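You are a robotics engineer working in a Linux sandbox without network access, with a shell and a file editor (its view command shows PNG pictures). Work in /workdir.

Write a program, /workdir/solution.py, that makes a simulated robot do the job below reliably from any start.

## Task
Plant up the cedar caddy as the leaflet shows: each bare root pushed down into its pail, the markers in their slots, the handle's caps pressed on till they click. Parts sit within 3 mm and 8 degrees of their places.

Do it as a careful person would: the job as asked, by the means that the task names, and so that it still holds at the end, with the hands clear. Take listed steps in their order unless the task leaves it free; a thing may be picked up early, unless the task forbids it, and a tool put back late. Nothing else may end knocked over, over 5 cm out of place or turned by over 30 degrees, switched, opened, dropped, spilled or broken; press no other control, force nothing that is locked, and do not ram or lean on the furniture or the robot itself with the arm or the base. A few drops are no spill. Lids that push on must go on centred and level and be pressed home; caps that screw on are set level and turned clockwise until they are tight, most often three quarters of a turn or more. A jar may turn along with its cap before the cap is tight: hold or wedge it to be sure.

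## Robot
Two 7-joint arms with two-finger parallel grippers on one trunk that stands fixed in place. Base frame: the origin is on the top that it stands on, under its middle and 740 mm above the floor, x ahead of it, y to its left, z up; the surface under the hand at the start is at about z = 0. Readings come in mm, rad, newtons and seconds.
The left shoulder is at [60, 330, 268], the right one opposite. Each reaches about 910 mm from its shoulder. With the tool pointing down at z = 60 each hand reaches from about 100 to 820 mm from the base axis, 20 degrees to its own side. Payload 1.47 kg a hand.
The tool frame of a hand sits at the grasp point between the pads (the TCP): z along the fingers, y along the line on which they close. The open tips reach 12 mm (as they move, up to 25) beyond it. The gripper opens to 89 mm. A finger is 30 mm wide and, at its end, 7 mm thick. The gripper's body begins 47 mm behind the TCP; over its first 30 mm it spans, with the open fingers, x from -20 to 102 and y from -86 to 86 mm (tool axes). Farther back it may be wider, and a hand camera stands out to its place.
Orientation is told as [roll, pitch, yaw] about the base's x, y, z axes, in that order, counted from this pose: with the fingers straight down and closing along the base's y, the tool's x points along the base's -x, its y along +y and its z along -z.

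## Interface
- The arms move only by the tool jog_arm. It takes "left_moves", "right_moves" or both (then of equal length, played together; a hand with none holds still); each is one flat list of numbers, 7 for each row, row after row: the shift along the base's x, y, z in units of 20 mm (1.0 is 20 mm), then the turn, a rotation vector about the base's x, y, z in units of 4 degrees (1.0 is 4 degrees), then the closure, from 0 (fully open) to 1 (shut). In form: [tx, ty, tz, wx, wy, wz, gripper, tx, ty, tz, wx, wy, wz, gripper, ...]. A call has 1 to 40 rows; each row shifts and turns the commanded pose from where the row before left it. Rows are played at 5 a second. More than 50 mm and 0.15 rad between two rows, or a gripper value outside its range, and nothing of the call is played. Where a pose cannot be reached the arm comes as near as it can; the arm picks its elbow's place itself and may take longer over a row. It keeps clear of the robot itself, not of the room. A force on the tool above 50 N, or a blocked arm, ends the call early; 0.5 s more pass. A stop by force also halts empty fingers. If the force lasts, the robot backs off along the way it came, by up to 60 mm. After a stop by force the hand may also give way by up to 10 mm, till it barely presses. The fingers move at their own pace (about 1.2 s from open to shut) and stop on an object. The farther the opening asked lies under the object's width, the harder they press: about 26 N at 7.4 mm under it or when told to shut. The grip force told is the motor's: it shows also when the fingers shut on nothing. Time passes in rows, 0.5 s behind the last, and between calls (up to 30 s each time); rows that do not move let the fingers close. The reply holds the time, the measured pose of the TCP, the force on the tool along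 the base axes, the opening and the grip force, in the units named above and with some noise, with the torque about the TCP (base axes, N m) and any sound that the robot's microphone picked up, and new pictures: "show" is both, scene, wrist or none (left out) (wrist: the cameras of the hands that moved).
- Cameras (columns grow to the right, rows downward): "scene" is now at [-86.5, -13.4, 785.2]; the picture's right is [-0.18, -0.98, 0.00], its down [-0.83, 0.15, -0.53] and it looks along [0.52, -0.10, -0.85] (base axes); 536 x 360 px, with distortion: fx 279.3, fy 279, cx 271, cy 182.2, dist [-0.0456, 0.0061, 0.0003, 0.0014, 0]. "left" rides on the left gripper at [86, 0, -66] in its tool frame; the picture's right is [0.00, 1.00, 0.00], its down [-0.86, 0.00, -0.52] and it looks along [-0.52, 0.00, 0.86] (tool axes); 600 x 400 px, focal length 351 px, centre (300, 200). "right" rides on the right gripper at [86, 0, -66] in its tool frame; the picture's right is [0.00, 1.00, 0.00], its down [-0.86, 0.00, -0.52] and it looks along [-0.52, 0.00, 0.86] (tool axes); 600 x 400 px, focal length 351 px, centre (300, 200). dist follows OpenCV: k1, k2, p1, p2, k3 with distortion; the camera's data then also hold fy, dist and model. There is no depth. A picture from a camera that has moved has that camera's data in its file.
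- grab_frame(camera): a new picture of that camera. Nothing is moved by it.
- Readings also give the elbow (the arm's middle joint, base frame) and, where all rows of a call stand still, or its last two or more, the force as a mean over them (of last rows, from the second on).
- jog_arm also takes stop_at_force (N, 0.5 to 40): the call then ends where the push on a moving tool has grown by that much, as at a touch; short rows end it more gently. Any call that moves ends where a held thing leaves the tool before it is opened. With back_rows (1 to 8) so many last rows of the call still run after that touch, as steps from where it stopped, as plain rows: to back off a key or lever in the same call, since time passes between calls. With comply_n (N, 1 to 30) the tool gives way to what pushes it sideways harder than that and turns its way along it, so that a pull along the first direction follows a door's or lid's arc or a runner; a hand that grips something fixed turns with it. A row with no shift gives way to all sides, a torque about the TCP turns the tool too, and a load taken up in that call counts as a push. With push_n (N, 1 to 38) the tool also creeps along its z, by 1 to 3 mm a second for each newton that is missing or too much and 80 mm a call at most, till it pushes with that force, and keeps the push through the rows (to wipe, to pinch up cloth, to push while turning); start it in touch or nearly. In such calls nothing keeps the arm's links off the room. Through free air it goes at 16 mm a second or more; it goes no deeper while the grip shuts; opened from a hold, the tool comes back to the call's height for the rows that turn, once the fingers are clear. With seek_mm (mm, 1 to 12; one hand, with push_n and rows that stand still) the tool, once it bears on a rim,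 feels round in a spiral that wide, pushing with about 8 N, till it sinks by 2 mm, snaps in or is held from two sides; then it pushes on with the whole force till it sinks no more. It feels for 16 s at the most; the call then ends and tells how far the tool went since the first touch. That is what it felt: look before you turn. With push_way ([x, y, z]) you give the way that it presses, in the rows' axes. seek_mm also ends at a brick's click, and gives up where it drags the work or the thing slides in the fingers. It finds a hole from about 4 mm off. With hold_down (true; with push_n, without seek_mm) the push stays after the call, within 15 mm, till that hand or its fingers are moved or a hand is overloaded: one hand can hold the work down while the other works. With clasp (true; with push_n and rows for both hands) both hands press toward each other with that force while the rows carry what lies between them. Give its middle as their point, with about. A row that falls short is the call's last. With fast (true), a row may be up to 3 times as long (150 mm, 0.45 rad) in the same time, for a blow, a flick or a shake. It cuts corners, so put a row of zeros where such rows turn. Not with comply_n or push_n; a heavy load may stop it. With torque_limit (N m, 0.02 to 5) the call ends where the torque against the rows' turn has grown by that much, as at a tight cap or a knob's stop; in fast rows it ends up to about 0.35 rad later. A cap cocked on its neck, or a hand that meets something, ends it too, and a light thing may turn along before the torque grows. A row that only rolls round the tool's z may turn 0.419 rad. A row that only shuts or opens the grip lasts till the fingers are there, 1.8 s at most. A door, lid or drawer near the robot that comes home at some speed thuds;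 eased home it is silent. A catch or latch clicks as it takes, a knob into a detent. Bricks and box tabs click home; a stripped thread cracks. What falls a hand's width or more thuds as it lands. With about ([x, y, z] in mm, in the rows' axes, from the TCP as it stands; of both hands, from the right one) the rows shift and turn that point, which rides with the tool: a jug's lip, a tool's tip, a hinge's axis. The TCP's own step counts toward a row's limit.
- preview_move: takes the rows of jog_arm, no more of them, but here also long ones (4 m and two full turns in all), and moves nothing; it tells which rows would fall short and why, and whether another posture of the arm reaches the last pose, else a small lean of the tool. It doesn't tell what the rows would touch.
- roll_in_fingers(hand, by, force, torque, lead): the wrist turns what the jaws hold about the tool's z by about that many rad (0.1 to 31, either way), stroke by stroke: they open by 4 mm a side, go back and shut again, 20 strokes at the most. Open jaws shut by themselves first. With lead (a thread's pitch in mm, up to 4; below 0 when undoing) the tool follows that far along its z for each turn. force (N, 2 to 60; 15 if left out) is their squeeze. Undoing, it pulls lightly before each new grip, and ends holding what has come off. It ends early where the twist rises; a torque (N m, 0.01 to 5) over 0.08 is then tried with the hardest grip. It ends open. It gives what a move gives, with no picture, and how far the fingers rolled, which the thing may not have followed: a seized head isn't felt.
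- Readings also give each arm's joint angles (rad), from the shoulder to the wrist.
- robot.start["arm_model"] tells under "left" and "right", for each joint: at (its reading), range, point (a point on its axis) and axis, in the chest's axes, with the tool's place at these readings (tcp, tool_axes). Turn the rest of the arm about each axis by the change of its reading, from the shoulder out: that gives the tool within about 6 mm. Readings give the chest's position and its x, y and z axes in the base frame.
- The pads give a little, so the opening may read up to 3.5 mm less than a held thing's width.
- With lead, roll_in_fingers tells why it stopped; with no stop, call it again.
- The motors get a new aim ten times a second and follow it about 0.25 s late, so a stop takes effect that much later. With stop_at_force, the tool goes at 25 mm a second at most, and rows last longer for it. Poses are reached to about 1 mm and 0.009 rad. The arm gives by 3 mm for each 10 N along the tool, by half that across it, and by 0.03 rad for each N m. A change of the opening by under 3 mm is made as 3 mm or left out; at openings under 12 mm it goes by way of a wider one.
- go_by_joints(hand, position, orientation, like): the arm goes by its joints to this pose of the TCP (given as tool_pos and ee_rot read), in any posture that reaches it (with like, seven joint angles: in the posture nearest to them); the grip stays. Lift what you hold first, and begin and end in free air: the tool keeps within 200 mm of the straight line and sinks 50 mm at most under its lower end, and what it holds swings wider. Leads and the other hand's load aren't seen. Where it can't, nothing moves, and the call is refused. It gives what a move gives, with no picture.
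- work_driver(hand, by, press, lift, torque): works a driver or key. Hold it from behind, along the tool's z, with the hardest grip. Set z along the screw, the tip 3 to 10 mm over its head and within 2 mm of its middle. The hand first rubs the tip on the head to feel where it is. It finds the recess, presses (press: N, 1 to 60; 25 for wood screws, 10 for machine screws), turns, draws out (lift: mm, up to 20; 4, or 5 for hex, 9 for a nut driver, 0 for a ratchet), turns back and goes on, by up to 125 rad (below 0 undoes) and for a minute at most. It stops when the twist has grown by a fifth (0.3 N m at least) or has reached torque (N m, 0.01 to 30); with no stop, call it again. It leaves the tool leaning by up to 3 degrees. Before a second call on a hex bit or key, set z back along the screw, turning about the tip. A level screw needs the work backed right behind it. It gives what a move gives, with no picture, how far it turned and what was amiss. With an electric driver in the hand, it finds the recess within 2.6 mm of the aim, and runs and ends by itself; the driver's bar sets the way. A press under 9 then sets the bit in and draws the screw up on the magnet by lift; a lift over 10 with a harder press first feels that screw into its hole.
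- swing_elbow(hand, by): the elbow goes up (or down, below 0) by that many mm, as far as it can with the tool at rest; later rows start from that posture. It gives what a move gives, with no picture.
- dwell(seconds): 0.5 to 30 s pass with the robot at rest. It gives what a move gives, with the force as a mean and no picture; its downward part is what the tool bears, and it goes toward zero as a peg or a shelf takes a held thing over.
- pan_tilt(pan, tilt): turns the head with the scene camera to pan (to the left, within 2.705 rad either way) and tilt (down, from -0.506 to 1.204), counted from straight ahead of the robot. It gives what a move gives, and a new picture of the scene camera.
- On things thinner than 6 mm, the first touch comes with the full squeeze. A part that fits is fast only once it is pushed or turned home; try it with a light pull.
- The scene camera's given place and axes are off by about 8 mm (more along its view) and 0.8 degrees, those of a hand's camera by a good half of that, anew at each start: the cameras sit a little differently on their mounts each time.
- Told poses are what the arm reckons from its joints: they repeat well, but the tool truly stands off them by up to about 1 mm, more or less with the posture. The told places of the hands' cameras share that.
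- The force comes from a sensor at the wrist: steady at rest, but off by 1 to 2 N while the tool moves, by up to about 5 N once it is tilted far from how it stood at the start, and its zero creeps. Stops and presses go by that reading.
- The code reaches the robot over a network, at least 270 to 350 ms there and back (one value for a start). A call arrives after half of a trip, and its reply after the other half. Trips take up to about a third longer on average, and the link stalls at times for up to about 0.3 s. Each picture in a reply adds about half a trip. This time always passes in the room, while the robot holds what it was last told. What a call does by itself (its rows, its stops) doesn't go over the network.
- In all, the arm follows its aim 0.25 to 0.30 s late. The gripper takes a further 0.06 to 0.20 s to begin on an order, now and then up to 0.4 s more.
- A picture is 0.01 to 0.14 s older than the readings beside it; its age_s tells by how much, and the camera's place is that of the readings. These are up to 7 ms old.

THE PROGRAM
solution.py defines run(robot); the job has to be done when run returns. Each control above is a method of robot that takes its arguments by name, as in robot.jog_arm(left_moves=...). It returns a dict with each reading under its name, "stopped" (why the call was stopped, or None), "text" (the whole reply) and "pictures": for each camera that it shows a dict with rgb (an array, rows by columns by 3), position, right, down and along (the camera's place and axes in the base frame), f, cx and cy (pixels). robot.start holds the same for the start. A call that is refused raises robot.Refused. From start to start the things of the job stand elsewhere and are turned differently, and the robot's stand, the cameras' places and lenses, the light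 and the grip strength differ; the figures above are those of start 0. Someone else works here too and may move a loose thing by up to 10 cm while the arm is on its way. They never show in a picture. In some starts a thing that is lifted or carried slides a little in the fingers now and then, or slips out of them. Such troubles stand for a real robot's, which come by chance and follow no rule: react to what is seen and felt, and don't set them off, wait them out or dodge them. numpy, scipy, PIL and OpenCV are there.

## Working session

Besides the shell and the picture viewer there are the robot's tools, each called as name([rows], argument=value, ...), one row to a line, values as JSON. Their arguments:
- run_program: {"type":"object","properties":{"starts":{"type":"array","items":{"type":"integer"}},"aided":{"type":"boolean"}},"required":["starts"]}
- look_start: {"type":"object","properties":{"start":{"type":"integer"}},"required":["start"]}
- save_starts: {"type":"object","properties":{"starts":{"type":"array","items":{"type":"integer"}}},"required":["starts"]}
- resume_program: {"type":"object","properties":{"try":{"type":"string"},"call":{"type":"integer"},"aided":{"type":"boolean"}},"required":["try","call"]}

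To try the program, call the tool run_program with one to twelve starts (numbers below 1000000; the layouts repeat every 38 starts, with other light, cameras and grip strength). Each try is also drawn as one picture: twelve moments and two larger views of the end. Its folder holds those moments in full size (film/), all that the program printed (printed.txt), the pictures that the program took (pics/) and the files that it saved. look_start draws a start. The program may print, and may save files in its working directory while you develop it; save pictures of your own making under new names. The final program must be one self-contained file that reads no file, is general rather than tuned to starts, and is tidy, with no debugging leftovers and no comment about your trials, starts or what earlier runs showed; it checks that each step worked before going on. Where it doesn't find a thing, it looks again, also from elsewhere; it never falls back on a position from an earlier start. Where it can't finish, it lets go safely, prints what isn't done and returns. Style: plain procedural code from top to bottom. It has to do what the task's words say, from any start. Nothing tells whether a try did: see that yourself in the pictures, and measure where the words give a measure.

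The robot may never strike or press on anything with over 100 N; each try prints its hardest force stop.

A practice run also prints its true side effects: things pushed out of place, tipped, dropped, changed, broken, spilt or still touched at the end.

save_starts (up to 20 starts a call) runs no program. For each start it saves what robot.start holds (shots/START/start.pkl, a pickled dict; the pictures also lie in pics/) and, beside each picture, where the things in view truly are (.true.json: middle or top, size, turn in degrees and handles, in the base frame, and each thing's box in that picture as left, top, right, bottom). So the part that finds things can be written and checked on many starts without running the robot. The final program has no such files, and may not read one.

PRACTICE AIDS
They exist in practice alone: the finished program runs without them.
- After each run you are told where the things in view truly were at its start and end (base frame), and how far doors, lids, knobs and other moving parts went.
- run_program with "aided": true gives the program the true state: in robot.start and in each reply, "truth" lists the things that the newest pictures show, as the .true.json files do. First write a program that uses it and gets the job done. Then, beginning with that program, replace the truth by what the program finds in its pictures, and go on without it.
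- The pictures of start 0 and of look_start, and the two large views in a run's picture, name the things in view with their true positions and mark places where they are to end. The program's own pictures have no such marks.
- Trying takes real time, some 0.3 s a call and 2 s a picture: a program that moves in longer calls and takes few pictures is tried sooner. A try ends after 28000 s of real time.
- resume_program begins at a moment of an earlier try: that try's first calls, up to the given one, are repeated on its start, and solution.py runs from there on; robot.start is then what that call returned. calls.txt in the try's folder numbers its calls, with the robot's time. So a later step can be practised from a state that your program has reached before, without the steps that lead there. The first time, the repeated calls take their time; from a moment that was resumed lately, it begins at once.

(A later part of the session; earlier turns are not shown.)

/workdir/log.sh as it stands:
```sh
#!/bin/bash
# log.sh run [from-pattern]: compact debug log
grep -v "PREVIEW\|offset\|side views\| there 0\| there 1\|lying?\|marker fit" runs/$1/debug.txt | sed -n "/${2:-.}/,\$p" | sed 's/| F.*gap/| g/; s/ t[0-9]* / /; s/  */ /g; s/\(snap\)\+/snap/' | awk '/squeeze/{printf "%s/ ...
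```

run_program(starts=[36,29,33,34,26,37,32], aided=true)

```text
start 36: the program ran to its end; ended at 609 s after 317 calls; force stops 0; side effects: none; picture: runs/051_start36/film.png
truly, at the start (base frame, mm): small green pail middle [524.0, 238.0, 33.0], turned 109.0 degrees; green marker middle [475.0, 185.0, 40.0], turned -90.0 degrees; small yellow pail middle [300.0, 130.0, 33.0], turned -90.0 degrees; yellow marker middle [475.0, 45.0, 40.0], turned -90.0 degrees; small white pail middle [405.0, 130.0, 33.0], turned 165.0 degrees; white marker middle [475.0, 255.0, 40.0], turned -90.0 degrees; small blue pail middle [369.0, 303.0, 33.0], turned 153.0 degrees; blue marker middle [475.0, 115.0, 40.0], turned -90.0 degrees; handle bar middle [166.0, -140.0, 11.0], turned 101.0 degrees; bare-root pale rosette middle [418.0, -315.0, 38.0], turned -90.0 degrees; bare-root blue rosette middle [481.0, -342.0, 31.0], turned 14.0 degrees; bare-root red rosette middle [383.0, -489.0, 13.0], turned 107.0 degrees; bare-root pink rosette middle [486.0, -470.0, 31.0], turned -167.0 degrees; wooden cap middle [276.0, -455.0, 19.0], turned -3.0 degrees; wooden cap middle [217.0, -438.0, 19.0], turned 31.0 degrees; cedar caddy middle [365.0, -90.0, 84.0], turned -90.0 degrees
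truly, at the end (base frame, mm): small green pail middle [524.0, 238.0, 33.0], turned 109.0 degrees; green marker middle [475.0, 185.0, 40.0], turned -90.0 degrees; small yellow pail middle [300.0, 130.0, 33.0], turned -90.0 degrees; yellow marker middle [475.0, 45.0, 40.0], turned -90.0 degrees; small white pail middle [405.0, 130.0, 33.0], turned 165.0 degrees; white marker middle [475.0, 255.0, 40.0], turned -90.0 degrees; small blue pail middle [369.0, 303.0, 33.0], turned 153.0 degrees; blue marker middle [475.0, 115.0, 40.0], turned -90.0 degrees; handle bar middle [374.0, -90.0, 140.0], turned 90.0 degrees; bare-root pale rosette middle [418.0, -315.0, 38.0], turned -90.0 degrees; bare-root blue rosette middle [481.0, -342.0, 31.0], turned 14.0 degrees; bare-root red rosette middle [385.0, -489.0, 13.0], turned 102.0 degrees; bare-root pink rosette middle [486.0, -470.0, 31.0], turned -167.0 degrees; wooden cap middle [374.0, -240.0, 159.0], turned -29.0 degrees; wooden cap middle [374.0, 60.0, 159.0], turned 114.0 degrees; cedar caddy middle [364.0, -90.0, 84.0], turned -90.0 degrees
done ['press_caps'] 317 calls 77 pics 891 s

start 29: the program ran to its end; ended at 934 s after 585 calls; force stops 0; side effects: pc cap1 is still touched; picture: runs/051_start29/film.png
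truly, at the start (base frame, mm): small green pail middle [380.0, 271.0, 33.0], turned 72.0 degrees; green marker middle [475.0, 185.0, 40.0], turned -90.0 degrees; small yellow pail middle [300.0, 130.0, 33.0], turned -90.0 degrees; yellow marker middle [475.0, 45.0, 40.0], turned -90.0 degrees; small white pail middle [390.0, 130.0, 33.0], turned -90.0 degrees; white marker middle [475.0, 255.0, 40.0], turned -90.0 degrees; small blue pail middle [540.0, 221.0, 31.0], turned 112.0 degrees; blue marker middle [475.0, 115.0, 40.0], turned -90.0 degrees; handle bar middle [147.0, -146.0, 19.0], turned -22.0 degrees; bare-root pale rosette middle [333.0, -315.0, 38.0], turned 118.0 degrees; bare-root blue rosette middle [495.0, -283.0, 31.0], turned 18.0 degrees; bare-root red rosette middle [404.0, -485.0, 14.0], turned 13.0 degrees; bare-root pink rosette middle [509.0, -400.0, 31.0], turned 135.0 degrees; wooden cap middle [201.0, -378.0, 19.0], turned 167.0 degrees; wooden cap middle [141.0, -367.0, 11.0], turned 172.0 degrees; cedar caddy middle [365.0, -90.0, 84.0], turned -90.0 degrees
truly, at the end (base frame, mm): small green pail middle [380.0, 271.0, 33.0], turned 72.0 degrees; green marker middle [475.0, 185.0, 40.0], turned -90.0 degrees; small yellow pail middle [300.0, 130.0, 33.0], turned -90.0 degrees; yellow marker middle [475.0, 45.0, 40.0], turned -90.0 degrees; small white pail middle [390.0, 130.0, 33.0], turned -90.0 degrees; white marker middle [475.0, 255.0, 40.0], turned -90.0 degrees; small blue pail middle [540.0, 221.0, 31.0], turned 113.0 degrees; blue marker middle [475.0, 115.0, 40.0], turned -90.0 degrees; handle bar middle [374.0, -90.0, 140.0], turned 90.0 degrees; bare-root pale rosette middle [333.0, -315.0, 38.0], turned 118.0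 degrees; bare-root blue rosette middle [495.0, -283.0, 31.0], turned 18.0 degrees; bare-root red rosette middle [399.0, -484.0, 14.0], turned 31.0 degrees; bare-root pink rosette middle [509.0, -400.0, 31.0], turned 135.0 degrees; wooden cap middle [375.0, -240.0, 159.0], turned -157.0 degrees; wooden cap middle [136.0, -354.0, 15.0], turned 177.0 degrees; planting board middle [365.0, -90.0, 18.0], turned -90.0 degrees
GIVEUP there is no room to put a cap down
done ['fit_handle'] 585 calls 92 pics 1318 s

start 33: the program ran to its end; ended at 641 s after 377 calls; force stops 0; side effects: pc cap1 is still touched; picture: runs/051_start33/film.png
truly, at the start (base frame, mm): small green pail middle [411.0, 165.0, 33.0], turned 67.0 degrees; green marker middle [475.0, 85.0, 40.0], turned -90.0 degrees; small yellow pail middle [466.0, -235.0, 33.0], turned -78.0 degrees; yellow marker middle [475.0, -55.0, 40.0], turned -90.0 degrees; small white pail middle [390.0, 30.0, 33.0], turned -90.0 degrees; white marker middle [475.0, 155.0, 40.0], turned -90.0 degrees; small blue pail middle [311.0, 184.0, 33.0], turned -120.0 degrees; blue marker middle [475.0, 15.0, 40.0], turned -90.0 degrees; handle bar middle [196.0, -62.0, 15.0], turned -74.0 degrees; bare-root pale rosette middle [342.0, -587.0, 31.0], turned -109.0 degrees; bare-root blue rosette middle [331.0, -498.0, 38.0], turned -90.0 degrees; bare-root red rosette middle [477.0, -519.0, 17.0], turned 119.0 degrees; bare-root pink rosette middle [429.0, -583.0, 31.0], turned 72.0 degrees; wooden cap middle [205.0, -302.0, 19.0], turned -135.0 degrees; wooden cap middle [147.0, -365.0, 11.0], turned -73.0 degrees; caddy leaflet middle [636.0, -190.0, 134.0], turned -90.0 degrees
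truly, at the end (base frame, mm): small green pail middle [411.0, 165.0, 33.0], turned 67.0 degrees; green marker middle [475.0, 85.0, 40.0], turned -90.0 degrees; small yellow pail middle [466.0, -235.0, 33.0], turned -78.0 degrees; yellow marker middle [475.0, -55.0, 40.0], turned -90.0 degrees; small white pail middle [390.0, 30.0, 33.0], turned -90.0 degrees; white marker middle [475.0, 155.0, 40.0], turned -90.0 degrees; small blue pail middle [311.0, 184.0, 33.0], turned -120.0 degrees; blue marker middle [475.0, 15.0, 40.0], turned -90.0 degrees; handle bar middle [375.0, -190.0, 140.0], turned -90.0 degrees; bare-root red rosette middle [477.0, -516.0, 17.0], turned 118.0 degrees; wooden cap middle [376.0, -340.0, 159.0], turned -119.0 degrees; wooden cap middle [146.0, -366.0, 15.0], turned -73.0 degrees; cedar caddy middle [366.0, -190.0, 84.0], turned -90.0 degrees; planting board middle [365.0, -190.0, 18.0], turned -90.0 degrees
GIVEUP there is no room to put a cap down
done ['fit_handle'] 377 calls 74 pics 857 s

start 34: the program ran to its end; ended at 727 s after 400 calls; force stops 0; side effects: pc handle is still touched; picture: runs/051_start34/film.png
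truly, at the start (base frame, mm): small green pail middle [547.0, 189.0, 29.0], turned -68.0 degrees; green marker middle [475.0, 135.0, 40.0], turned -90.0 degrees; small yellow pail middle [300.0, 80.0, 33.0], turned -90.0 degrees; yellow marker middle [475.0, -5.0, 40.0], turned -90.0 degrees; small white pail middle [390.0, 80.0, 33.0], turned -90.0 degrees; white marker middle [475.0, 205.0, 40.0], turned -90.0 degrees; small blue pail middle [364.0, 229.0, 33.0], turned 61.0 degrees; blue marker middle [475.0, 65.0, 40.0], turned -90.0 degrees; handle bar middle [157.0, -193.0, 7.0], turned -82.0 degrees; bare-root pale rosette middle [431.0, -532.0, 31.0], turned 36.0 degrees; bare-root blue rosette middle [492.0, -403.0, 31.0], turned 104.0 degrees; bare-root red rosette middle [418.0, -452.0, 39.0], turned -90.0 degrees; bare-root pink rosette middle [331.0, -366.0, 38.0], turned -90.0 degrees; cedar caddy middle [365.0, -140.0, 84.0], turned -90.0 degrees; planting board middle [365.0, -140.0, 18.0], turned -90.0 degrees; caddy leaflet middle [636.0, -140.0, 134.0], turned -90.0 degrees
truly, at the end (base frame, mm): small green pail middle [548.0, 190.0, 29.0], turned -69.0 degrees; green marker middle [475.0, 137.0, 40.0], turned -90.0 degrees; small yellow pail middle [300.0, 82.0, 33.0], turned -90.0 degrees; yellow marker middle [475.0, -3.0, 40.0], turned -90.0 degrees; small white pail middle [390.0, 82.0, 33.0], turned -90.0 degrees; white marker middle [475.0, 207.0, 40.0], turned -90.0 degrees; small blue pail middle [364.0, 231.0, 33.0], turned 61.0 degrees; blue marker middle [475.0, 67.0, 40.0], turned -90.0 degrees; handle bar middle [373.0, -136.0, 186.0], turned -91.0 degrees; bare-root pale rosette middle [431.0, -530.0, 31.0], turned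 36.0 degrees; bare-root blue rosette middle [491.0, -401.0, 31.0], turned 104.0 degrees; bare-root red rosette middle [418.0, -449.0, 39.0], turned -90.0 degrees; bare-root pink rosette middle [331.0, -363.0, 38.0], turned -90.0 degrees; wooden cap middle [261.0, -429.0, 19.0], turned -149.0 degrees; wooden cap middle [253.0, -211.0, 19.0], turned -80.0 degrees; cedar caddy middle [364.0, -136.0, 86.0], turned -90.0 degrees
GIVEUP there is no room to put the bar down
done ['pinch_test'] 400 calls 52 pics 1534 s

start 26: the program ran to its end; ended at 562 s after 276 calls; force stops 0; side effects: none; picture: runs/051_start26/film.png
truly, at the start (base frame, mm): small green pail middle [350.0, 297.0, 33.0], turned -118.0 degrees; green marker middle [425.0, 185.0, 40.0], turned -90.0 degrees; small yellow pail middle [250.0, 130.0, 33.0], turned -90.0 degrees; yellow marker middle [425.0, 45.0, 40.0], turned -90.0 degrees; small white pail middle [340.0, 130.0, 33.0], turned -90.0 degrees; white marker middle [425.0, 255.0, 40.0], turned -90.0 degrees; small blue pail middle [491.0, 290.0, 31.0], turned 35.0 degrees; blue marker middle [425.0, 115.0, 40.0], turned -90.0 degrees; handle bar middle [134.0, 11.0, 13.0], turned 98.0 degrees; bare-root pale rosette middle [443.0, -466.0, 31.0], turned 131.0 degrees; bare-root blue rosette middle [281.0, -398.0, 38.0], turned -90.0 degrees; bare-root red rosette middle [425.0, -360.0, 17.0], turned 138.0 degrees; bare-root pink rosette middle [294.0, -472.0, 31.0], turned 61.0 degrees; wooden cap middle [53.0, -141.0, 11.0], turned 54.0 degrees; wooden cap middle [229.0, -73.0, 19.0], turned 103.0 degrees; cedar caddy middle [315.0, -90.0, 84.0], turned -90.0 degrees
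truly, at the end (base frame, mm): small green pail middle [350.0, 297.0, 33.0], turned -118.0 degrees; green marker middle [425.0, 185.0, 40.0], turned -90.0 degrees; small yellow pail middle [250.0, 130.0, 33.0], turned -90.0 degrees; yellow marker middle [425.0, 45.0, 40.0], turned -90.0 degrees; small white pail middle [340.0, 130.0, 33.0], turned -90.0 degrees; white marker middle [425.0, 255.0, 40.0], turned -90.0 degrees; small blue pail middle [492.0, 290.0, 30.0], turned 35.0 degrees; blue marker middle [425.0, 115.0, 40.0], turned -90.0 degrees; handle bar middle [325.0, -91.0, 140.0], turned 90.0 degrees; bare-root pale rosette middle [443.0, -466.0, 31.0], turned 131.0 degrees; bare-root blue rosette middle [281.0, -398.0, 38.0], turned -90.0 degrees; bare-root red rosette middle [270.0, 248.0, 17.0], turned -102.0 degrees; bare-root pink rosette middle [294.0, -472.0, 31.0], turned 61.0 degrees; wooden cap middle [325.0, 60.0, 159.0], turned 51.0 degrees; wooden cap middle [325.0, -240.0, 159.0], turned -28.0 degrees; cedar caddy middle [315.0, -90.0, 84.0], turned -90.0 degrees
done ['press_caps'] 276 calls 68 pics 823 s

start 37: the program ran to its end; ended at 576 s after 299 calls; force stops 0; side effects: none; picture: runs/051_start37/film.png
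truly, at the start (base frame, mm): small green pail middle [387.0, 474.0, 33.0], turned -28.0 degrees; green marker middle [475.0, 385.0, 40.0], turned -90.0 degrees; small yellow pail middle [300.0, 330.0, 33.0], turned -90.0 degrees; yellow marker middle [475.0, 245.0, 40.0], turned -90.0 degrees; small white pail middle [390.0, 330.0, 33.0], turned -90.0 degrees; white marker middle [475.0, 455.0, 40.0], turned -90.0 degrees; small blue pail middle [295.0, 481.0, 33.0], turned -127.0 degrees; blue marker middle [475.0, 315.0, 40.0], turned -90.0 degrees; handle bar middle [261.0, 1.0, 24.0], turned 89.0 degrees; bare-root pale rosette middle [385.0, -280.0, 31.0], turned 70.0 degrees; bare-root blue rosette middle [482.0, -259.0, 31.0], turned 64.0 degrees; bare-root red rosette middle [501.0, -134.0, 17.0], turned 33.0 degrees; bare-root pink rosette middle [303.0, -285.0, 31.0], turned -72.0 degrees; wooden cap middle [67.0, 84.0, 11.0], turned 114.0 degrees; wooden cap middle [158.0, 5.0, 11.0], turned -97.0 degrees; cedar caddy middle [365.0, 110.0, 84.0], turned -90.0 degrees
truly, at the end (base frame, mm): small green pail middle [387.0, 474.0, 33.0], turned -28.0 degrees; green marker middle [475.0, 385.0, 40.0], turned -90.0 degrees; small yellow pail middle [300.0, 330.0, 33.0], turned -90.0 degrees; yellow marker middle [475.0, 245.0, 40.0], turned -90.0 degrees; small white pail middle [390.0, 330.0, 33.0], turned -90.0 degrees; white marker middle [475.0, 455.0, 40.0], turned -90.0 degrees; small blue pail middle [295.0, 481.0, 33.0], turned -127.0 degrees; blue marker middle [475.0, 315.0, 40.0], turned -90.0 degrees; handle bar middle [375.0, 110.0, 140.0], turned 90.0 degrees; bare-root pale rosette middle [385.0, -280.0, 31.0], turned 70.0 degrees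; bare-root blue rosette middle [482.0, -259.0, 31.0], turned 64.0 degrees; bare-root red rosette middle [233.0, 287.0, 17.0], turned -41.0 degrees; bare-root pink rosette middle [303.0, -285.0, 31.0], turned -72.0 degrees; wooden cap middle [375.0, -40.0, 159.0], turned 49.0 degrees; wooden cap middle [375.0, 260.0, 159.0], turned -32.0 degrees; cedar caddy middle [365.0, 110.0, 84.0], turned -90.0 degrees
done ['press_caps'] 299 calls 68 pics 831 s

start 32: the program ran to its end; ended at 625 s after 301 calls; force stops 0; side effects: none; picture: runs/051_start32/film.png
truly, at the start (base frame, mm): small green pail middle [406.0, 187.0, 33.0], turned 61.0 degrees; green marker middle [475.0, 85.0, 40.0], turned -90.0 degrees; small yellow pail middle [300.0, 30.0, 33.0], turned -90.0 degrees; yellow marker middle [475.0, -55.0, 40.0], turned -90.0 degrees; small white pail middle [390.0, 30.0, 33.0], turned -90.0 degrees; white marker middle [475.0, 155.0, 40.0], turned -90.0 degrees; small blue pail middle [526.0, 113.0, 33.0], turned -67.0 degrees; blue marker middle [475.0, 15.0, 40.0], turned -90.0 degrees; handle bar middle [208.0, -227.0, 19.0], turned -77.0 degrees; bare-root pale rosette middle [415.0, -573.0, 31.0], turned 66.0 degrees; bare-root blue rosette middle [330.0, -569.0, 31.0], turned -119.0 degrees; bare-root red rosette middle [527.0, -478.0, 13.0], turned -129.0 degrees; bare-root pink rosette middle [502.0, -266.0, 31.0], turned 19.0 degrees; cedar caddy middle [365.0, -190.0, 84.0], turned -90.0 degrees; planting board middle [365.0, -190.0, 18.0], turned -90.0 degrees; caddy leaflet middle [636.0, -190.0, 134.0], turned -90.0 degrees
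truly, at the end (base frame, mm): small green pail middle [405.0, 114.0, 33.0], turned 62.0 degrees; green marker middle [475.0, 85.0, 40.0], turned -90.0 degrees; small yellow pail middle [300.0, 30.0, 33.0], turned -90.0 degrees; yellow marker middle [475.0, -55.0, 40.0], turned -90.0 degrees; small white pail middle [390.0, 30.0, 33.0], turned -90.0 degrees; white marker middle [475.0, 155.0, 40.0], turned -90.0 degrees; small blue pail middle [526.0, 113.0, 33.0], turned -67.0 degrees; blue marker middle [475.0, 15.0, 40.0], turned -90.0 degrees; handle bar middle [374.0, -189.0, 140.0], turned -90.0 degrees; bare-root pale rosette middle [415.0, -573.0, 31.0], turned 66.0 degrees; bare-root blue rosette middle [330.0, -569.0, 31.0], turned -119.0 degrees; bare-root red rosette middle [223.0, 128.0, 17.0], turned 23.0 degrees; bare-root pink rosette middle [502.0, -266.0, 31.0], turned 19.0 degrees; wooden cap middle [375.0, -339.0, 159.0], turned 168.0 degrees; wooden cap middle [375.0, -39.0, 159.0], turned 52.0 degrees; cedar caddy middle [365.0, -189.0, 84.0], turned -90.0 degrees
done ['press_caps'] 301 calls 72 pics 878 s
```

```bash
cd /workdir; for s in 36 29 26 37 32; do echo == $s; W=175 ./log.sh 051_start$s TEST | sed '/checkpoint pinch/,$d'; done; grep -c "BY JOINTS" runs/051_*/debug.txt | tr '\n' ' '
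```

```text
== 36
#68 r TEST red [ 391.5 -480.4 22.6] [0.58 0.66 0.48] | g 88.7 0.0 
#69 r pinch ([ 374. -496.1 48.6] [ 0.08 0.76 -0.65] [-0.71 -0.41 -0.57] [17.5 -3.9 30.1] 26.00 9.94 22.54) | g 88.7 0.0 
== 29
#68 r TEST red [ 408.3 -497.6 17. ] [ 0.23 -0.97 0.12] | g 88.9 0.0 
#69 r pinch ([ 416.6 -488.6 45.1] [-0.3 -0.17 -0.94] [ 0.5 -0.87 0. ] [-1.5 3.7 30.4] 26.00 11.55 20.67) | g 88.9 0.0 
== 26
#70 r TEST red [ 428.1 -346.8 22.2] [0.28 0.92 0.26] | g 88.9 0.0 
#71 r pinch ([ 445.9 -348.5 48.7] [-0.34 0. -0.94] [-0. -1. 0.] [-7.6 -1.7 31. ] 18.00 11.51 25.85) | g 88.9 0.0 
24.00/0.00 22.40/0.07 20.80/0.07 19.20/0.07 !#98 17.60/0.30 16.00/2.03 #112 r put down [254.8 240.1 8. ] 69.00 26.49 30.44 | g 32.7 0.0 
== 37
#70 r TEST red [ 512.5 -141.5 22.3] [ 0.79 -0.54 0.29] | g 88.7 0.0 
#71 r pinch ([ 501. -158.4 48.8] [ 0.31 0.53 -0.79] [ 0.87 -0.5 0. ] [-0.3 1.5 33.4] 15.00 15.33 23.60) | g 88.7 0.0 
21.00/0.10 19.40/0.03 17.80/0.07 16.20/0.47 14.60/1.90 #106 r put down [235.2 270.5 8. ] 69.00 27.34 27.99 | g 31.3 0.0 
== 32
#70 r TEST red [ 515.6 -478.1 20.1] [-0.9 0.13 0.42] | g 88.8 0.1 
#71 r pinch ([ 517.6 -478.6 50.3] [-0. 0. -1.] [-0.97 0.26 0. ] [ 0.1 2. 30.2] 19.00 21.37 20.92) | g 88.8 0.1 
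25.00/0.10 23.40/0.07 21.80/0.10 20.20/0.00 18.60/0.07 17.00/0.93 15.79/2.67 #116 r put down [235.2 119.7 8. ] 69.00 25.02 26.78 | g 32.4 0.0 
runs/051_start26/debug.txt:1 runs/051_start29/debug.txt:0 runs/051_start32/debug.txt:1 runs/051_start33/debug.txt:0 runs/051_start34/debug.txt:1 runs/051_start36/debug.txt:0 runs/051_start37/debug.txt:2 
```

```bash
cd /workdir; echo == 34;  W=150 ./log.sh 051_start34 "checkpoint pinch" | head -40; echo == 33; sed -n '/checkpoint fit_handle/,$p' runs/051_start33/debug.txt | tail -22 | cut -c1-200
```

```text
== 34
#78 checkpoint pinch_test
#87 r bar bar [ 157.2 -193.3 13.8] [0.05 0.01 1. ] 0.88 31 (6.25 9.59 0 22 40) | g 88.9 0.1 
#96 r bar in hand [58.7 0.6 21.5] [0. 7.5 0.8] (0.90 0.91 0.90) | g 22.3 27.9 
#104 r peg [ 0.3 1.3 -0.7] 0.66 | g 22.3 28.4 
#116 r blocked [167.5 177.5] [[-0.7 -0.4 2.7]
 [-0.3 0. 1.1]] | g 22.0 28.0 
#128 r blocked [166. 176.] [[1. 1.9 3. ]
 [0.2 0. 1.5]] | g 22.0 27.4 
#147 r near end in -2.30 0 [[-2. 1.8 0.1]
 [-2.7 0.9 11.1]] | g 22.0 27.5 
#161 r far end in 0 [[-3.3 1.8 0.1]
 [-3.8 1. -1.9]] | g 22.0 27.9 
#178 r blocked [148.1 146.1] [[ 0.7 -0.4 5.2]
 [-0.1 -0. 0.7]] | g 22.0 28.1 
#178 r bar down [[ -4. 0.1 -10.9]
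 [ -6.8 1. -12.9]] [-2.2 1.6 -7.3] | g 22.0 28.1 
#182 r bar in hand [59. 1.9 25.8] [-0. 8.3 -0.4] (0.71 0.84 0.76) | g 22.0 27.6 
#190 r peg [-0.9 1.7 0.6] 0.65 | g 22.0 27.8 
#212 r near end in 0 0 [[-1.3 1.1 1. ]
 [-3. 2.2 12. ]] | g 22.0 27.9 
#226 r far end in 0 [[-2. 1.1 1. ]
 [-3.4 2.2 -1. ]] | g 22.0 28.1 
#240 r blocked [152. 150.] [[-0.2 -0.8 5. ]
 [ 0.2 -0. 0.9]] | g 22.0 28.1 
#240 r bar down [[-3.5 -0.8 -7. ]
 [-3.1 2.2 -9. ]] [-1.3 0.9 -2.9] | g 22.0 28.1 
#244 r bar in hand [58.1 2.3 27.4] [-0. 4.4 -0.5] (0.78 0.78 0.72) | g 22.0 27.9 
#252 r peg [-1.2 1.2 1. ] 0.62 | g 22.0 28.0 
#266 r blocked [168.7 177.7] [[0.6 0.5 2.6]
 [0.1 0. 1. ]] | g 22.0 28.2 
#288 r near end in 2.30 0 [[ 2.4 5.7 0.8]
 [ 2.5 2. 11.8]] | g 22.0 28.0 
#302 r blocked [159.8 163.8] [[-0. 0.1 -1.9]
 [-0.1 0. 0.8]] | g 22.0 27.9 
#338 r blocked [159.8 157.8] [[-0.08 -0.19 0.71]
 [-0.32 -0.01 0.79]] | g 22.0 28.1 
#356 r blocked [159.8 164.8] [[-0.1 0.9 -0. ]
 [-0. 0. 1. ]] | g 22.0 28.1 
#366 r blocked [159.8 167.8] [[-0.23 -0.32 0.19]
 [-0.07 0.02 0.81]] | g 22.0 27.7 
== 33
#357 PREVIEW : row 1, 2, 3, 4, 5, 6, 7, 8, 9, 10, 11, 12, 13, 14, 15, 16, 17, 18, 19, 20, 21 (row 1: the arm would meet the robot's b
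#358 PREVIEW : row 1, 2, 3, 4, 5, 6, 7 (row 1: the arm would meet the robot's body; short by 150.0 mm and 0.0 rad; another posture of
#359 PREVIEW : row 1, 2, 3, 4, 5, 6 (row 1: the arm would meet the robot's body; short by 150.0 mm and 0.0 rad; another posture of th
#360 PREVIEW : row 1, 2, 3, 4, 5, 6, 7, 8, 9, 10, 11, 12, 13, 14, 15, 16, 17, 18, 19, 20, 21 (row 1: the arm would meet the robot's b
#361 PREVIEW : row 1, 2, 3, 4 (row 1: the arm would meet the robot's body; short by 150.0 mm and 0.0 rad; another posture of the arm 
#362 PREVIEW : row 1, 2, 3, 4, 5, 6, 7, 8, 9, 10, 11, 12, 13, 14 (row 1: the arm would meet the robot's body; short by 150.0 mm and 0
#363 PREVIEW : row 1, 2, 3, 4, 5 (row 1: the arm would meet the robot's body; short by 150.0 mm and 0.0 rad; another posture of the a
#364 PREVIEW : row 1, 2, 3, 4 (row 1: the arm would meet the robot's body; short by 150.0 mm and 0.0 rad; another posture of the arm 
#365 PREVIEW : row 1, 2, 3, 4, 5, 6, 7, 8 (row 1: the arm would meet the robot's body; short by 150.0 mm and 0.0 rad; another posture
#366 PREVIEW : row 1, 2, 3, 4, 5, 6 (row 1: the arm would meet the robot's body; short by 150.0 mm and 0.0 rad; another posture of th
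#367 PREVIEW : row 1, 2, 3, 4, 5 (row 1: the arm would meet the robot's body; short by 150.0 mm and 0.0 rad; another posture of the a
#368 PREVIEW : row 1, 2, 3, 4, 5, 6, 7, 8, 9, 10, 11, 12, 13, 14, 15, 16, 17, 18, 19 (row 1: the arm would meet the robot's body; sho
#369 PREVIEW : row 1, 2, 3, 4, 5, 6, 7, 8, 9, 10, 11, 12, 13, 14, 15, 16 (row 1: the arm would meet the robot's body; short by 150.0 
#370 PREVIEW : row 1, 2, 3, 4, 5, 6, 7, 8 (row 1: the arm would meet the robot's body; short by 150.0 mm and 0.0 rad; another posture
#371 PREVIEW : row 1, 2, 3, 4, 5, 16 (row 1: the arm would meet the robot's body; short by 150.0 mm and 0.0 rad; another posture of t
#372 PREVIEW : row 1, 2, 3, 4, 5, 18 (row 1: the arm would meet the robot's body; short by 150.0 mm and 0.0 rad; another posture of t
#373 PREVIEW : row 1, 2, 3, 4, 5, 6, 7, 8 (row 1: the arm would meet the robot's body; short by 150.0 mm and 0.0 rad; another posture
#374 PREVIEW : row 1, 2, 3, 4, 5, 6 (row 1: the arm would meet the robot's body; short by 150.0 mm and 0.0 rad; another posture of th
#375 PREVIEW : row 1, 2, 3, 4 (row 1: the arm would meet the robot's body; short by 150.0 mm and 0.0 rad; another posture of the arm 
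#376 PREVIEW : row 1, 2, 3, 4, 5, 6, 7, 8, 9, 10, 11, 12, 13, 14, 15, 16, 17, 18 (row 1: the arm would meet the robot's body; short b
#377 PREVIEW : row 1, 2, 3, 4, 5 (row 1: the arm would meet the robot's body; short by 150.0 mm and 0.0 rad; another posture of the a
GIVEUP there is no room to put a cap down
```

```bash
cd /workdir; ls; wc -l src/*.py; cat src/a_head.py src/b_move.py
```

```text
ba0.py
build.py
cal0.npy
collect_old.py
dat.py
dev.py
e1.py
ed.py
exlib.py
final.py
g.py
gx.py
gx2.py
gx3.py
gx4.py
gx5.py
gx6.py
gx7.py
lay.py
log.sh
mont.py
ov.py
pics
runs
shots
solution.py
src
src_049
start0
t_a.py
t_cal.py
t_col.py
t_crop2.py
t_crop3.py
t_crops.py
t_dim.py
t_find.py
t_find2.py
t_fit.py
t_fit2.py
t_fit3.py
t_fp.py
t_prof.py
t_rng.py
t_x.py
tab.py
vis.py
x1.py
x2.py
x3.py
x4.py
x5.py
    34 src/a_head.py
   224 src/b_move.py
   211 src/c_see.py
   186 src/d_find.py
   266 src/e_fit.py
   223 src/f_plan.py
   282 src/g_look.py
   212 src/g_with.py
    78 src/h_pails.py
   180 src/i_rosettes.py
   127 src/j_markers.py
   218 src/k_bar.py
    89 src/l_caps.py
    22 src/m_run.py
    53 src/x_dev.py
  2405 total
from functools import lru_cache
from itertools import product

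import cv2
import numpy as np
from scipy import ndimage
from scipy.optimize import least_squares
from scipy.spatial.transform import Rotation

HANDS = ("left", "right")
SHOULDER = {"left": np.array([60.0, 330.0]), "right": np.array([60.0, -330.0])}
MAST = np.array([-14.0, 0.0])
SHOULDER_Z, LONGEST = 268.0, 635.0
UP = np.array([0.0, 0.0, 1.0])
FINGERS_DOWN = np.diag([-1.0, 1.0, -1.0])
CAMERA_AT = np.array([86.0, 0.0, -66.0])
CAMERA_ALONG = np.array([-0.5172, 0.0, 0.8559])
HAND_CORNERS = np.array([(0, 0, 70), (108, 0, -60), (-57, 0, -81)] + [(x, y, z) for x in (-22, 22) for y, z in ((-55, 25), (55, 25), (-86, -45), (86, -45))])
OPEN = 89.0
SAFE_Z = 250.0
PARKED = [0.17, -0.89, -0.74, 2.2, -0.55, 1.65, 0.6]

# The caddy's frame: x away from the robot, y to the left, origin on the table under its middle.
PLACES_Y = (102.0, 34.0, -34.0, -102.0)
PAIL_X, SLOT_X, DECK_Z, MAT_Z, SOIL_Z = 10.0, -40.0, 42.0, 8.0, 58.5
RACK_PLACES = [(110.0, y, 60.0) for y in (135.0, 205.0, 275.0, 345.0)]
PEG_TOPS = [(10.0, 150.0, 159.0), (10.0, -150.0, 159.0)]
STAND_HOLES = [(x, y, 36.0) for x in (-35.0, 55.0) for y in (-225.0, -310.0)]

# What the leaflet shows in these four places, from left to right.
PAILS = MARKERS = ("green", "yellow", "white", "blue")
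ROSETTES = ("pale", "blue", "red", "pink")

state = {}


# ---------------------------------------------------------------- moving the arms

def unit(v):
    return np.asarray(v, float) / max(np.linalg.norm(v), 1e-9)


def rotation(vector):
    return Rotation.from_rotvec(vector).as_matrix()


def rotvec(R):
    return Rotation.from_matrix(R).as_rotvec()


def swing(a, b):
    """The shortest rotation that takes the direction a to the direction b."""
    about = np.cross(a, b)
    if np.linalg.norm(about) < 1e-7 and np.dot(a, b) < 0:
        return rotation(np.pi * unit(np.cross(a, (0.6, 0.8, 0.1))))
    return rotation(unit(about) * np.arctan2(np.linalg.norm(about), np.dot(a, b)))


def angle(a, b):
    return np.degrees(np.arctan2(np.linalg.norm(np.cross(a, b)), np.dot(a, b)))


def facing(yaw, pitch=0.0, roll=0.0):
    """Tool axes for angles in degrees; a positive pitch lifts the camera's side of the hand."""
    return Rotation.from_euler("xyz", [roll, pitch, yaw], degrees=True).as_matrix() @ FINGERS_DOWN


def tip_reach(gap):
    """How far the fingertips stand beyond the TCP at this opening."""
    return np.sqrt(55.0 ** 2 - (35.465 - (OPEN - gap) / 2) ** 2) - 30.04


def reading(hand, name):
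    return np.array(state["reply"][hand + "_" + name], float)


def pose(hand):
    return reading(hand, "tool_pos"), facing(*np.degrees(reading(hand, "ee_rot"))[::-1])


def rows_for(hand, poses, step=48.0):
    p0, R0 = state["aim"][hand]
    rows = []
    for p, R in poses:
        turn = rotvec(R @ R0.T)
        n = int(np.ceil(max(np.linalg.norm(p - p0) / step, np.linalg.norm(turn) / 0.145, 0.01)))
        rows += [[*((p - p0) / n / 20), *(np.degrees(turn) / n / 4), state["closure"][hand]]] * n
        p0, R0 = p, R
    return rows


def play(hand, poses, step=48.0, still=0, **options):
    """Moves through the poses; False if the call was stopped or fell short on the way."""
    rows = rows_for(hand, poses, step) + [[0.0] * 6 + [state["closure"][hand]]] * still
    for i in range(0, len(rows), 40):
        moves = {hand + "_moves": [float(v) for row in rows[i:i + 40] for v in row]}
        state["reply"] = reply = state["robot"].jog_arm(**moves, **options)
        state["heard"] += str(reply.get("heard", ""))
        ended = reply["stopped"] or hand + " hand out of reach" in reply["text"]
        if ended or "push_n" in options:
            state["aim"][hand] = pose(hand)
        if ended:
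            return False
    if poses and "push_n" not in options:
        state["aim"][hand] = poses[-1]
    return True


def shift(hand, by, **options):
    p, R = state["aim"][hand]
    return play(hand, [(p + by, R)], **options)


def set_gap(hand, gap, still=2):
    state["closure"][hand] = float(np.clip(1 - gap / OPEN, 0, 1))
    play(hand, [], still=still)


def polar(hand, p, R):
    """A pose as bearing, radius and height from the shoulder, wrist turn and lean."""
    out = p[:2] - SHOULDER[hand]
    bearing = np.arctan2(out[1], out[0])
    lean = swing(-UP, R[:, 2])
    upright = lean.T @ R
    wrist = (np.arctan2(-upright[1, 0], -upright[0, 0]) - bearing) % (2 * np.pi)
    return np.array([bearing, np.linalg.norm(out), p[2], wrist, *(rotation(-bearing * UP) @ rotvec(lean))[:2]])


def unpolar(hand, q):
    p = np.array([*(SHOULDER[hand] + q[1] * np.array([np.cos(q[0]), np.sin(q[0])])), q[2]])
    return p, rotation(q[0] * UP) @ rotation([q[4], q[5], 0]) @ facing(np.degrees(q[3]))


def under_leaflet(p, R):
    """How far a hand at this pose has to rise to pass well over the leaflet."""
    if state["caddy"] is None:
        return 0.0
    x, y, z = caddy_local(p + HAND_CORNERS @ R.T).T
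    return np.max((np.minimum(1.39 * (x - 150), 300) - z).clip(0) * (np.abs(y) < 270))


def stretch(hand, p, R):
    """How far the wrist is from the shoulder when the hand is at this pose."""
    x, y, z = (p - (*SHOULDER[hand], SHOULDER_Z)) @ R - 269 * UP
    return np.hypot(np.hypot(x, y) - 76, z)


def within_reach(hand, p, R):
    """The place, drawn toward the shoulder as far as the arm needs."""
    inward = unit((*(SHOULDER[hand] - p[:2]), 0))
    return next((p + far * inward for far in range(0, 400, 3) if stretch(hand, p + far * inward, R) < LONGEST), p)


def route(hand, p, R, height=SAFE_Z):
    """Up to a safe height, round the shoulder without winding the wrist past its stop, and down."""
    p0, R0 = state["aim"][hand]
    a, b = polar(hand, p0, R0), polar(hand, p, R)
    a[2], b[2] = max(a[2], height), max(b[2], height)
    d = b - a
    length = np.linalg.norm([d[0] * max(a[1], b[1]), d[1], d[2]])
    n = int(np.ceil(max(length / 46, np.linalg.norm([d[0] + d[3], d[4], d[5]]) / 0.135, 1)))
    way = [(q + UP * under_leaflet(q, Q), Q) for q, Q in (unpolar(hand, a + d * i / n) for i in range(n + 1))]
    way = [(p0 + (190 - p0[2]) * UP, R0)] * int(p0[2] < 160) + way + [(p + (190 - p[2]) * UP, R)] * int(p[2] < 160)
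    return [(within_reach(hand, q, Q), Q) for q, Q in way] + [(p, R)]


def travel(hand, p, R, height=SAFE_Z, still=1):
    """True if the hand got there. Where the arm falls short it tries a higher way; after a touch it does not go on."""
    for higher in (0, 0, 90):
        state["aim"][hand] = pose(hand)
        play(hand, route(hand, p, R, height + higher), still=still)
        q, Q = pose(hand)
        if np.linalg.norm(q - p) < 4 and np.linalg.norm(rotvec(Q @ R.T)) < 0.04:
            return True
        DEBUG(hand, "travel failed", p, q, np.degrees(polar(hand, p, R)[3]), stretch(hand, p, R))
        if state["reply"]["stopped"] and "held thing" not in state["reply"]["stopped"]:
            break
    state["aim"][hand] = pose(hand)
    return False


def reachable(hand, poses):
    """Asks the robot whether it could go to the first of these poses and on through the others."""
    way = route(hand, *poses[0])
    way = way[:-2:max(1, len(way) // 12)] + way[-2:] + poses[1:]
    p0, R0 = state["aim"][hand]
    rows = []
    for p, R in way:
        rows += [*((p - p0) / 20), *(np.degrees(rotvec(R @ R0.T)) / 4), state["closure"][hand]]
        p0, R0 = p, R
    try:
        reply = state["robot"].preview_move(**{hand + "_moves": [float(v) for v in rows]})
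    except state["robot"].Refused:
        return False
    return hand + " hand would fall short" not in reply


def wound(hand):
    """Whether the shoulder has turned itself toward its stop."""
    return abs(reading(hand, "joint angles")[0]) > 2.3


def park(hand):
    """Takes a hand out to its own side, where the other cannot meet it, and into an easy posture."""
    side = 1 if hand == "left" else -1
    p, R = np.array([230.0, 600.0 * side, 330.0]), facing(180 + 58 * side)
    there = np.linalg.norm(pose(hand)[0] - p) < 10 or travel(hand, p, R)
    if not there or np.abs(reading(hand, "joint angles") - PARKED)[:3].max() > 1.1:
        shift(hand, max(380 - pose(hand)[0][2], 0) * UP, step=20)
        state["reply"] = state["robot"].go_by_joints(hand=hand, position=p.tolist(), orientation=[0.0, 0.0, float(np.radians(-122 * side))], like=PARKED)
        state["aim"][hand] = pose(hand)


def other(hand):
    return HANDS[1 - HANDS.index(hand)]


def force(hand):
    return reading(hand, "ft_force")


def lower(hand, p, R, limit):
    """A slow straight move that ends at a touch; True if nothing was touched."""
    return play(hand, [(p, R)], step=8, still=1, stop_at_force=limit)


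def push_down(hand, lowest, most, step):
    """Goes down in small steps and gives way sideways, till this height, this force or a snap; gives the force."""
    play(hand, [], still=3)
    zero, heard = force(hand), len(state["heard"])
    for _ in range(45):
        load, left = force(hand) - zero, pose(hand)[0][2] - lowest
        if left < 0.4 or load[2] > most or "snap" in state["heard"][heard:]:
            break
        if not shift(hand, (0.15 * load[0], 0.15 * load[1], -min(step, left + 0.3)), still=3):
            break
    return force(hand)[2] - zero[2]


def settle(hand, p, R, point=np.zeros(3), tolerance=0.35):
    """Comes down to a pose from above, again and again, till the tool's point is there despite the joints' play."""
    goal, aim = p + R @ point, p.copy()
    for _ in range(6):
        play(hand, [(aim + UP * up, R) for up in (20, 12, 6, 2, 0)], still=1)
        q, Q = pose(hand)
        error = goal - (q + Q @ point)
        if np.linalg.norm(error[:2]) < tolerance and abs(error[2]) < 1.2:
            break
        aim = aim + error
    return error


def begin(robot):
    state.update(robot=robot, reply=robot.start, heard="", caddy=None, failed=[], things=[], placed=[], not_there=[], grey={}, picks={},
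                 thorough=False, untouched=False)
    state["fix"] = {hand: np.zeros(7) for hand in HANDS}
    state["aim"] = {hand: pose(hand) for hand in HANDS}
    state["closure"] = {hand: float(np.clip(1 - reading(hand, "finger_gap") / 88.7, 0, 1)) for hand in HANDS}
```

```bash
cd /workdir; cat log.sh; W=150 ./log.sh 051_start33 | tail -60
```

```text
#!/bin/bash
# log.sh run [from-pattern]: compact debug log
grep -v "PREVIEW\|offset\|side views\| there 0\| there 1\|lying?\|marker fit" runs/$1/debug.txt | sed -n "/${2:-.}/,\$p" | sed 's/| F.*gap/| g/; s/ t[0-9]* / /; s/  */ /g; s/\(snap\)\+/snap/' | awk '/squeeze/{printf "%s/%s ",$4,$5; next} /STOP.*held thing/{printf "!%s ",$1;next} {print substr($0,1,'${W:-130}')}'
#49 l [ 364.8 -189.8 0. ] ((pai None [ 466. -235.] 7.39) (pai None [388. 31.] 4.80) (pai None [309. 185.] 2.56) (pai None [410. 166.] 2.16) (ros pale 
#49 checkpoint look_round
#56 r TEST pale [ 289.5 -658.4 9.5] [-0.52 0.84 0.13] | g 88.8 0.0 
#57 r pinch ([ 285.2 -687.9 28.3] [ 0.39 0.68 -0.62] [ 0.87 -0.5 0. ] [ 2.2 -11. 33.4] 45.00 5.38 18.09) | g 88.8 0.0 
#60 r not reached [-17.4 -31. 27.1] | g 58.8 0.0 
#73 r TEST red [ 482.8 -509.3 22.8] [0.59 0.76 0.28] | g 58.8 0.1 
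#74 r pinch ([ 481.2 -528.5 51.9] [ 0.19 0.61 -0.77] [ 0.21 -0.79 -0.57] [-5.5 1.9 34.4] 29.00 6.80 28.52) | g 58.8 0.1 
35.00/0.13 33.40/0.07 31.80/0.13 30.20/0.03 28.60/0.00 27.00/0.07 25.40/0.07 23.80/0.07 22.20/0.07 20.60/0.07 19.00/0.03 #138 checkpoint pinch_test
#147 r bar bar [194.1 -62.9 21.8] [-0.12 0.01 0.99] 0.97 30 (8.37 8.22 0 22 40) | g 42.8 0.0 
#156 r bar in hand [59.9 -0.2 21.1] [-0. -0.71 0.2 ] (0.92 0.81 0.92) | g 22.1 27.8 
#164 r peg [-0.3 -0. 1.6] 0.64 | g 22.1 27.5 
#177 r near end in 0 0 [[ 0.3 0.4 0.7]
 [ 0.5 0.2 11.7]] | g 22.1 28.0 
#191 r far end in 0 [[ 0.3 -0.4 0.7]
 [ 0.4 0.2 -1.3]] | g 22.1 28.3 
#216 r blocked [140.7 138.7] [[ 0.2 0. 0. ]
 [ 0.1 -0. 1.2]] | g 22.1 27.8 
#216 r bar down [[ 0.9 -0. -18.3]
 [ 1.3 0.1 -20.3]] [ 0.4 -0.2 -18. ] | g 22.1 27.8 
#218 r bar in hand [59.9 -0.6 21.3] [ 0. -0.05 -0.15] (0.88 0.88 0.88) | g 22.1 27.9 
#224 r bar end [ -0.5 -0.6 -18.4] 0.81 ((handle bar (375.00 -190.00 140.00) 0)) | g 40.0 0.1 
#228 r bar end [ -1.4 -0.4 -18.5] 0.75 ((handle bar (375.00 -190.00 140.00) 0)) | g 40.0 0.1 
#228 checkpoint fit_handle
#235 r cap cap [ 204. -302.5 19.7] [0. 0. 1.] 0.93 480 (7.99 15.35 12 22 40) | g 40.0 0.1 
#238 r not reached [ 8.8 1.9 44.8] | g 40.0 0.1 
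#252 r cap cap [ 228.2 -359. 19.8] [ 0. -0. 1.] 0.96 518 (8.09 7.77 12 22 40) | g 40.0 0.1 
#267 r peg [-1.6 -0.4 0.1] 0.78 6.22 | g 21.6 28.0 
#269 r touch 9.92 | g 21.6 27.4 stopped in row 3 (right hand): the force on the to
#270 r sought 0.02 | g 21.6 27.9 snap stopped in row 4 (right hand): it sank and bears a
#270 r cap on 0.02 [1.1 0.4 0. ] snap | g 21.6 27.9 snap stopped in row 4 (right hand): it sank and bears a
#276 r cap height [ 1.1 -0.4 -0.1] 0.95 ((wooden cap (376.00 -340.00 159.00) 0) (wooden cap (147.00 -365.00 11.00) 0)) | g 35.5 0.1 
#302 r cap cap [ 145.5 -365.7 12.2] [0. 0. 1.] 0.90 142 None | g 35.5 0.1 
#317 l cap cap [ 147.1 -364.8 11.4] [ 0. -0. 1.] 0.97 44 None | g 88.8 0.0 
#344 r cap cap [ 145.2 -365.7 11.6] [ 0. -0. 1.] 0.90 132 None | g 35.5 0.1 
#347 r pinch ([ 152.6 -370. 35.6] [-0.3 0.17 -0.94] [-0.5 -0.87 0. ] [ 0.2 -0. 25.5] 22.00 10.73 21.95) | g 35.5 0.1 
#353 SHORT row 1 (row 1: the arm would meet the robot's body; short by 6.0 mm and 0.0 rad) [0.195, -1.052, -1.087, 3.161, -0.857, 1.311, 0.651]
GIVEUP there is no room to put a cap down
```

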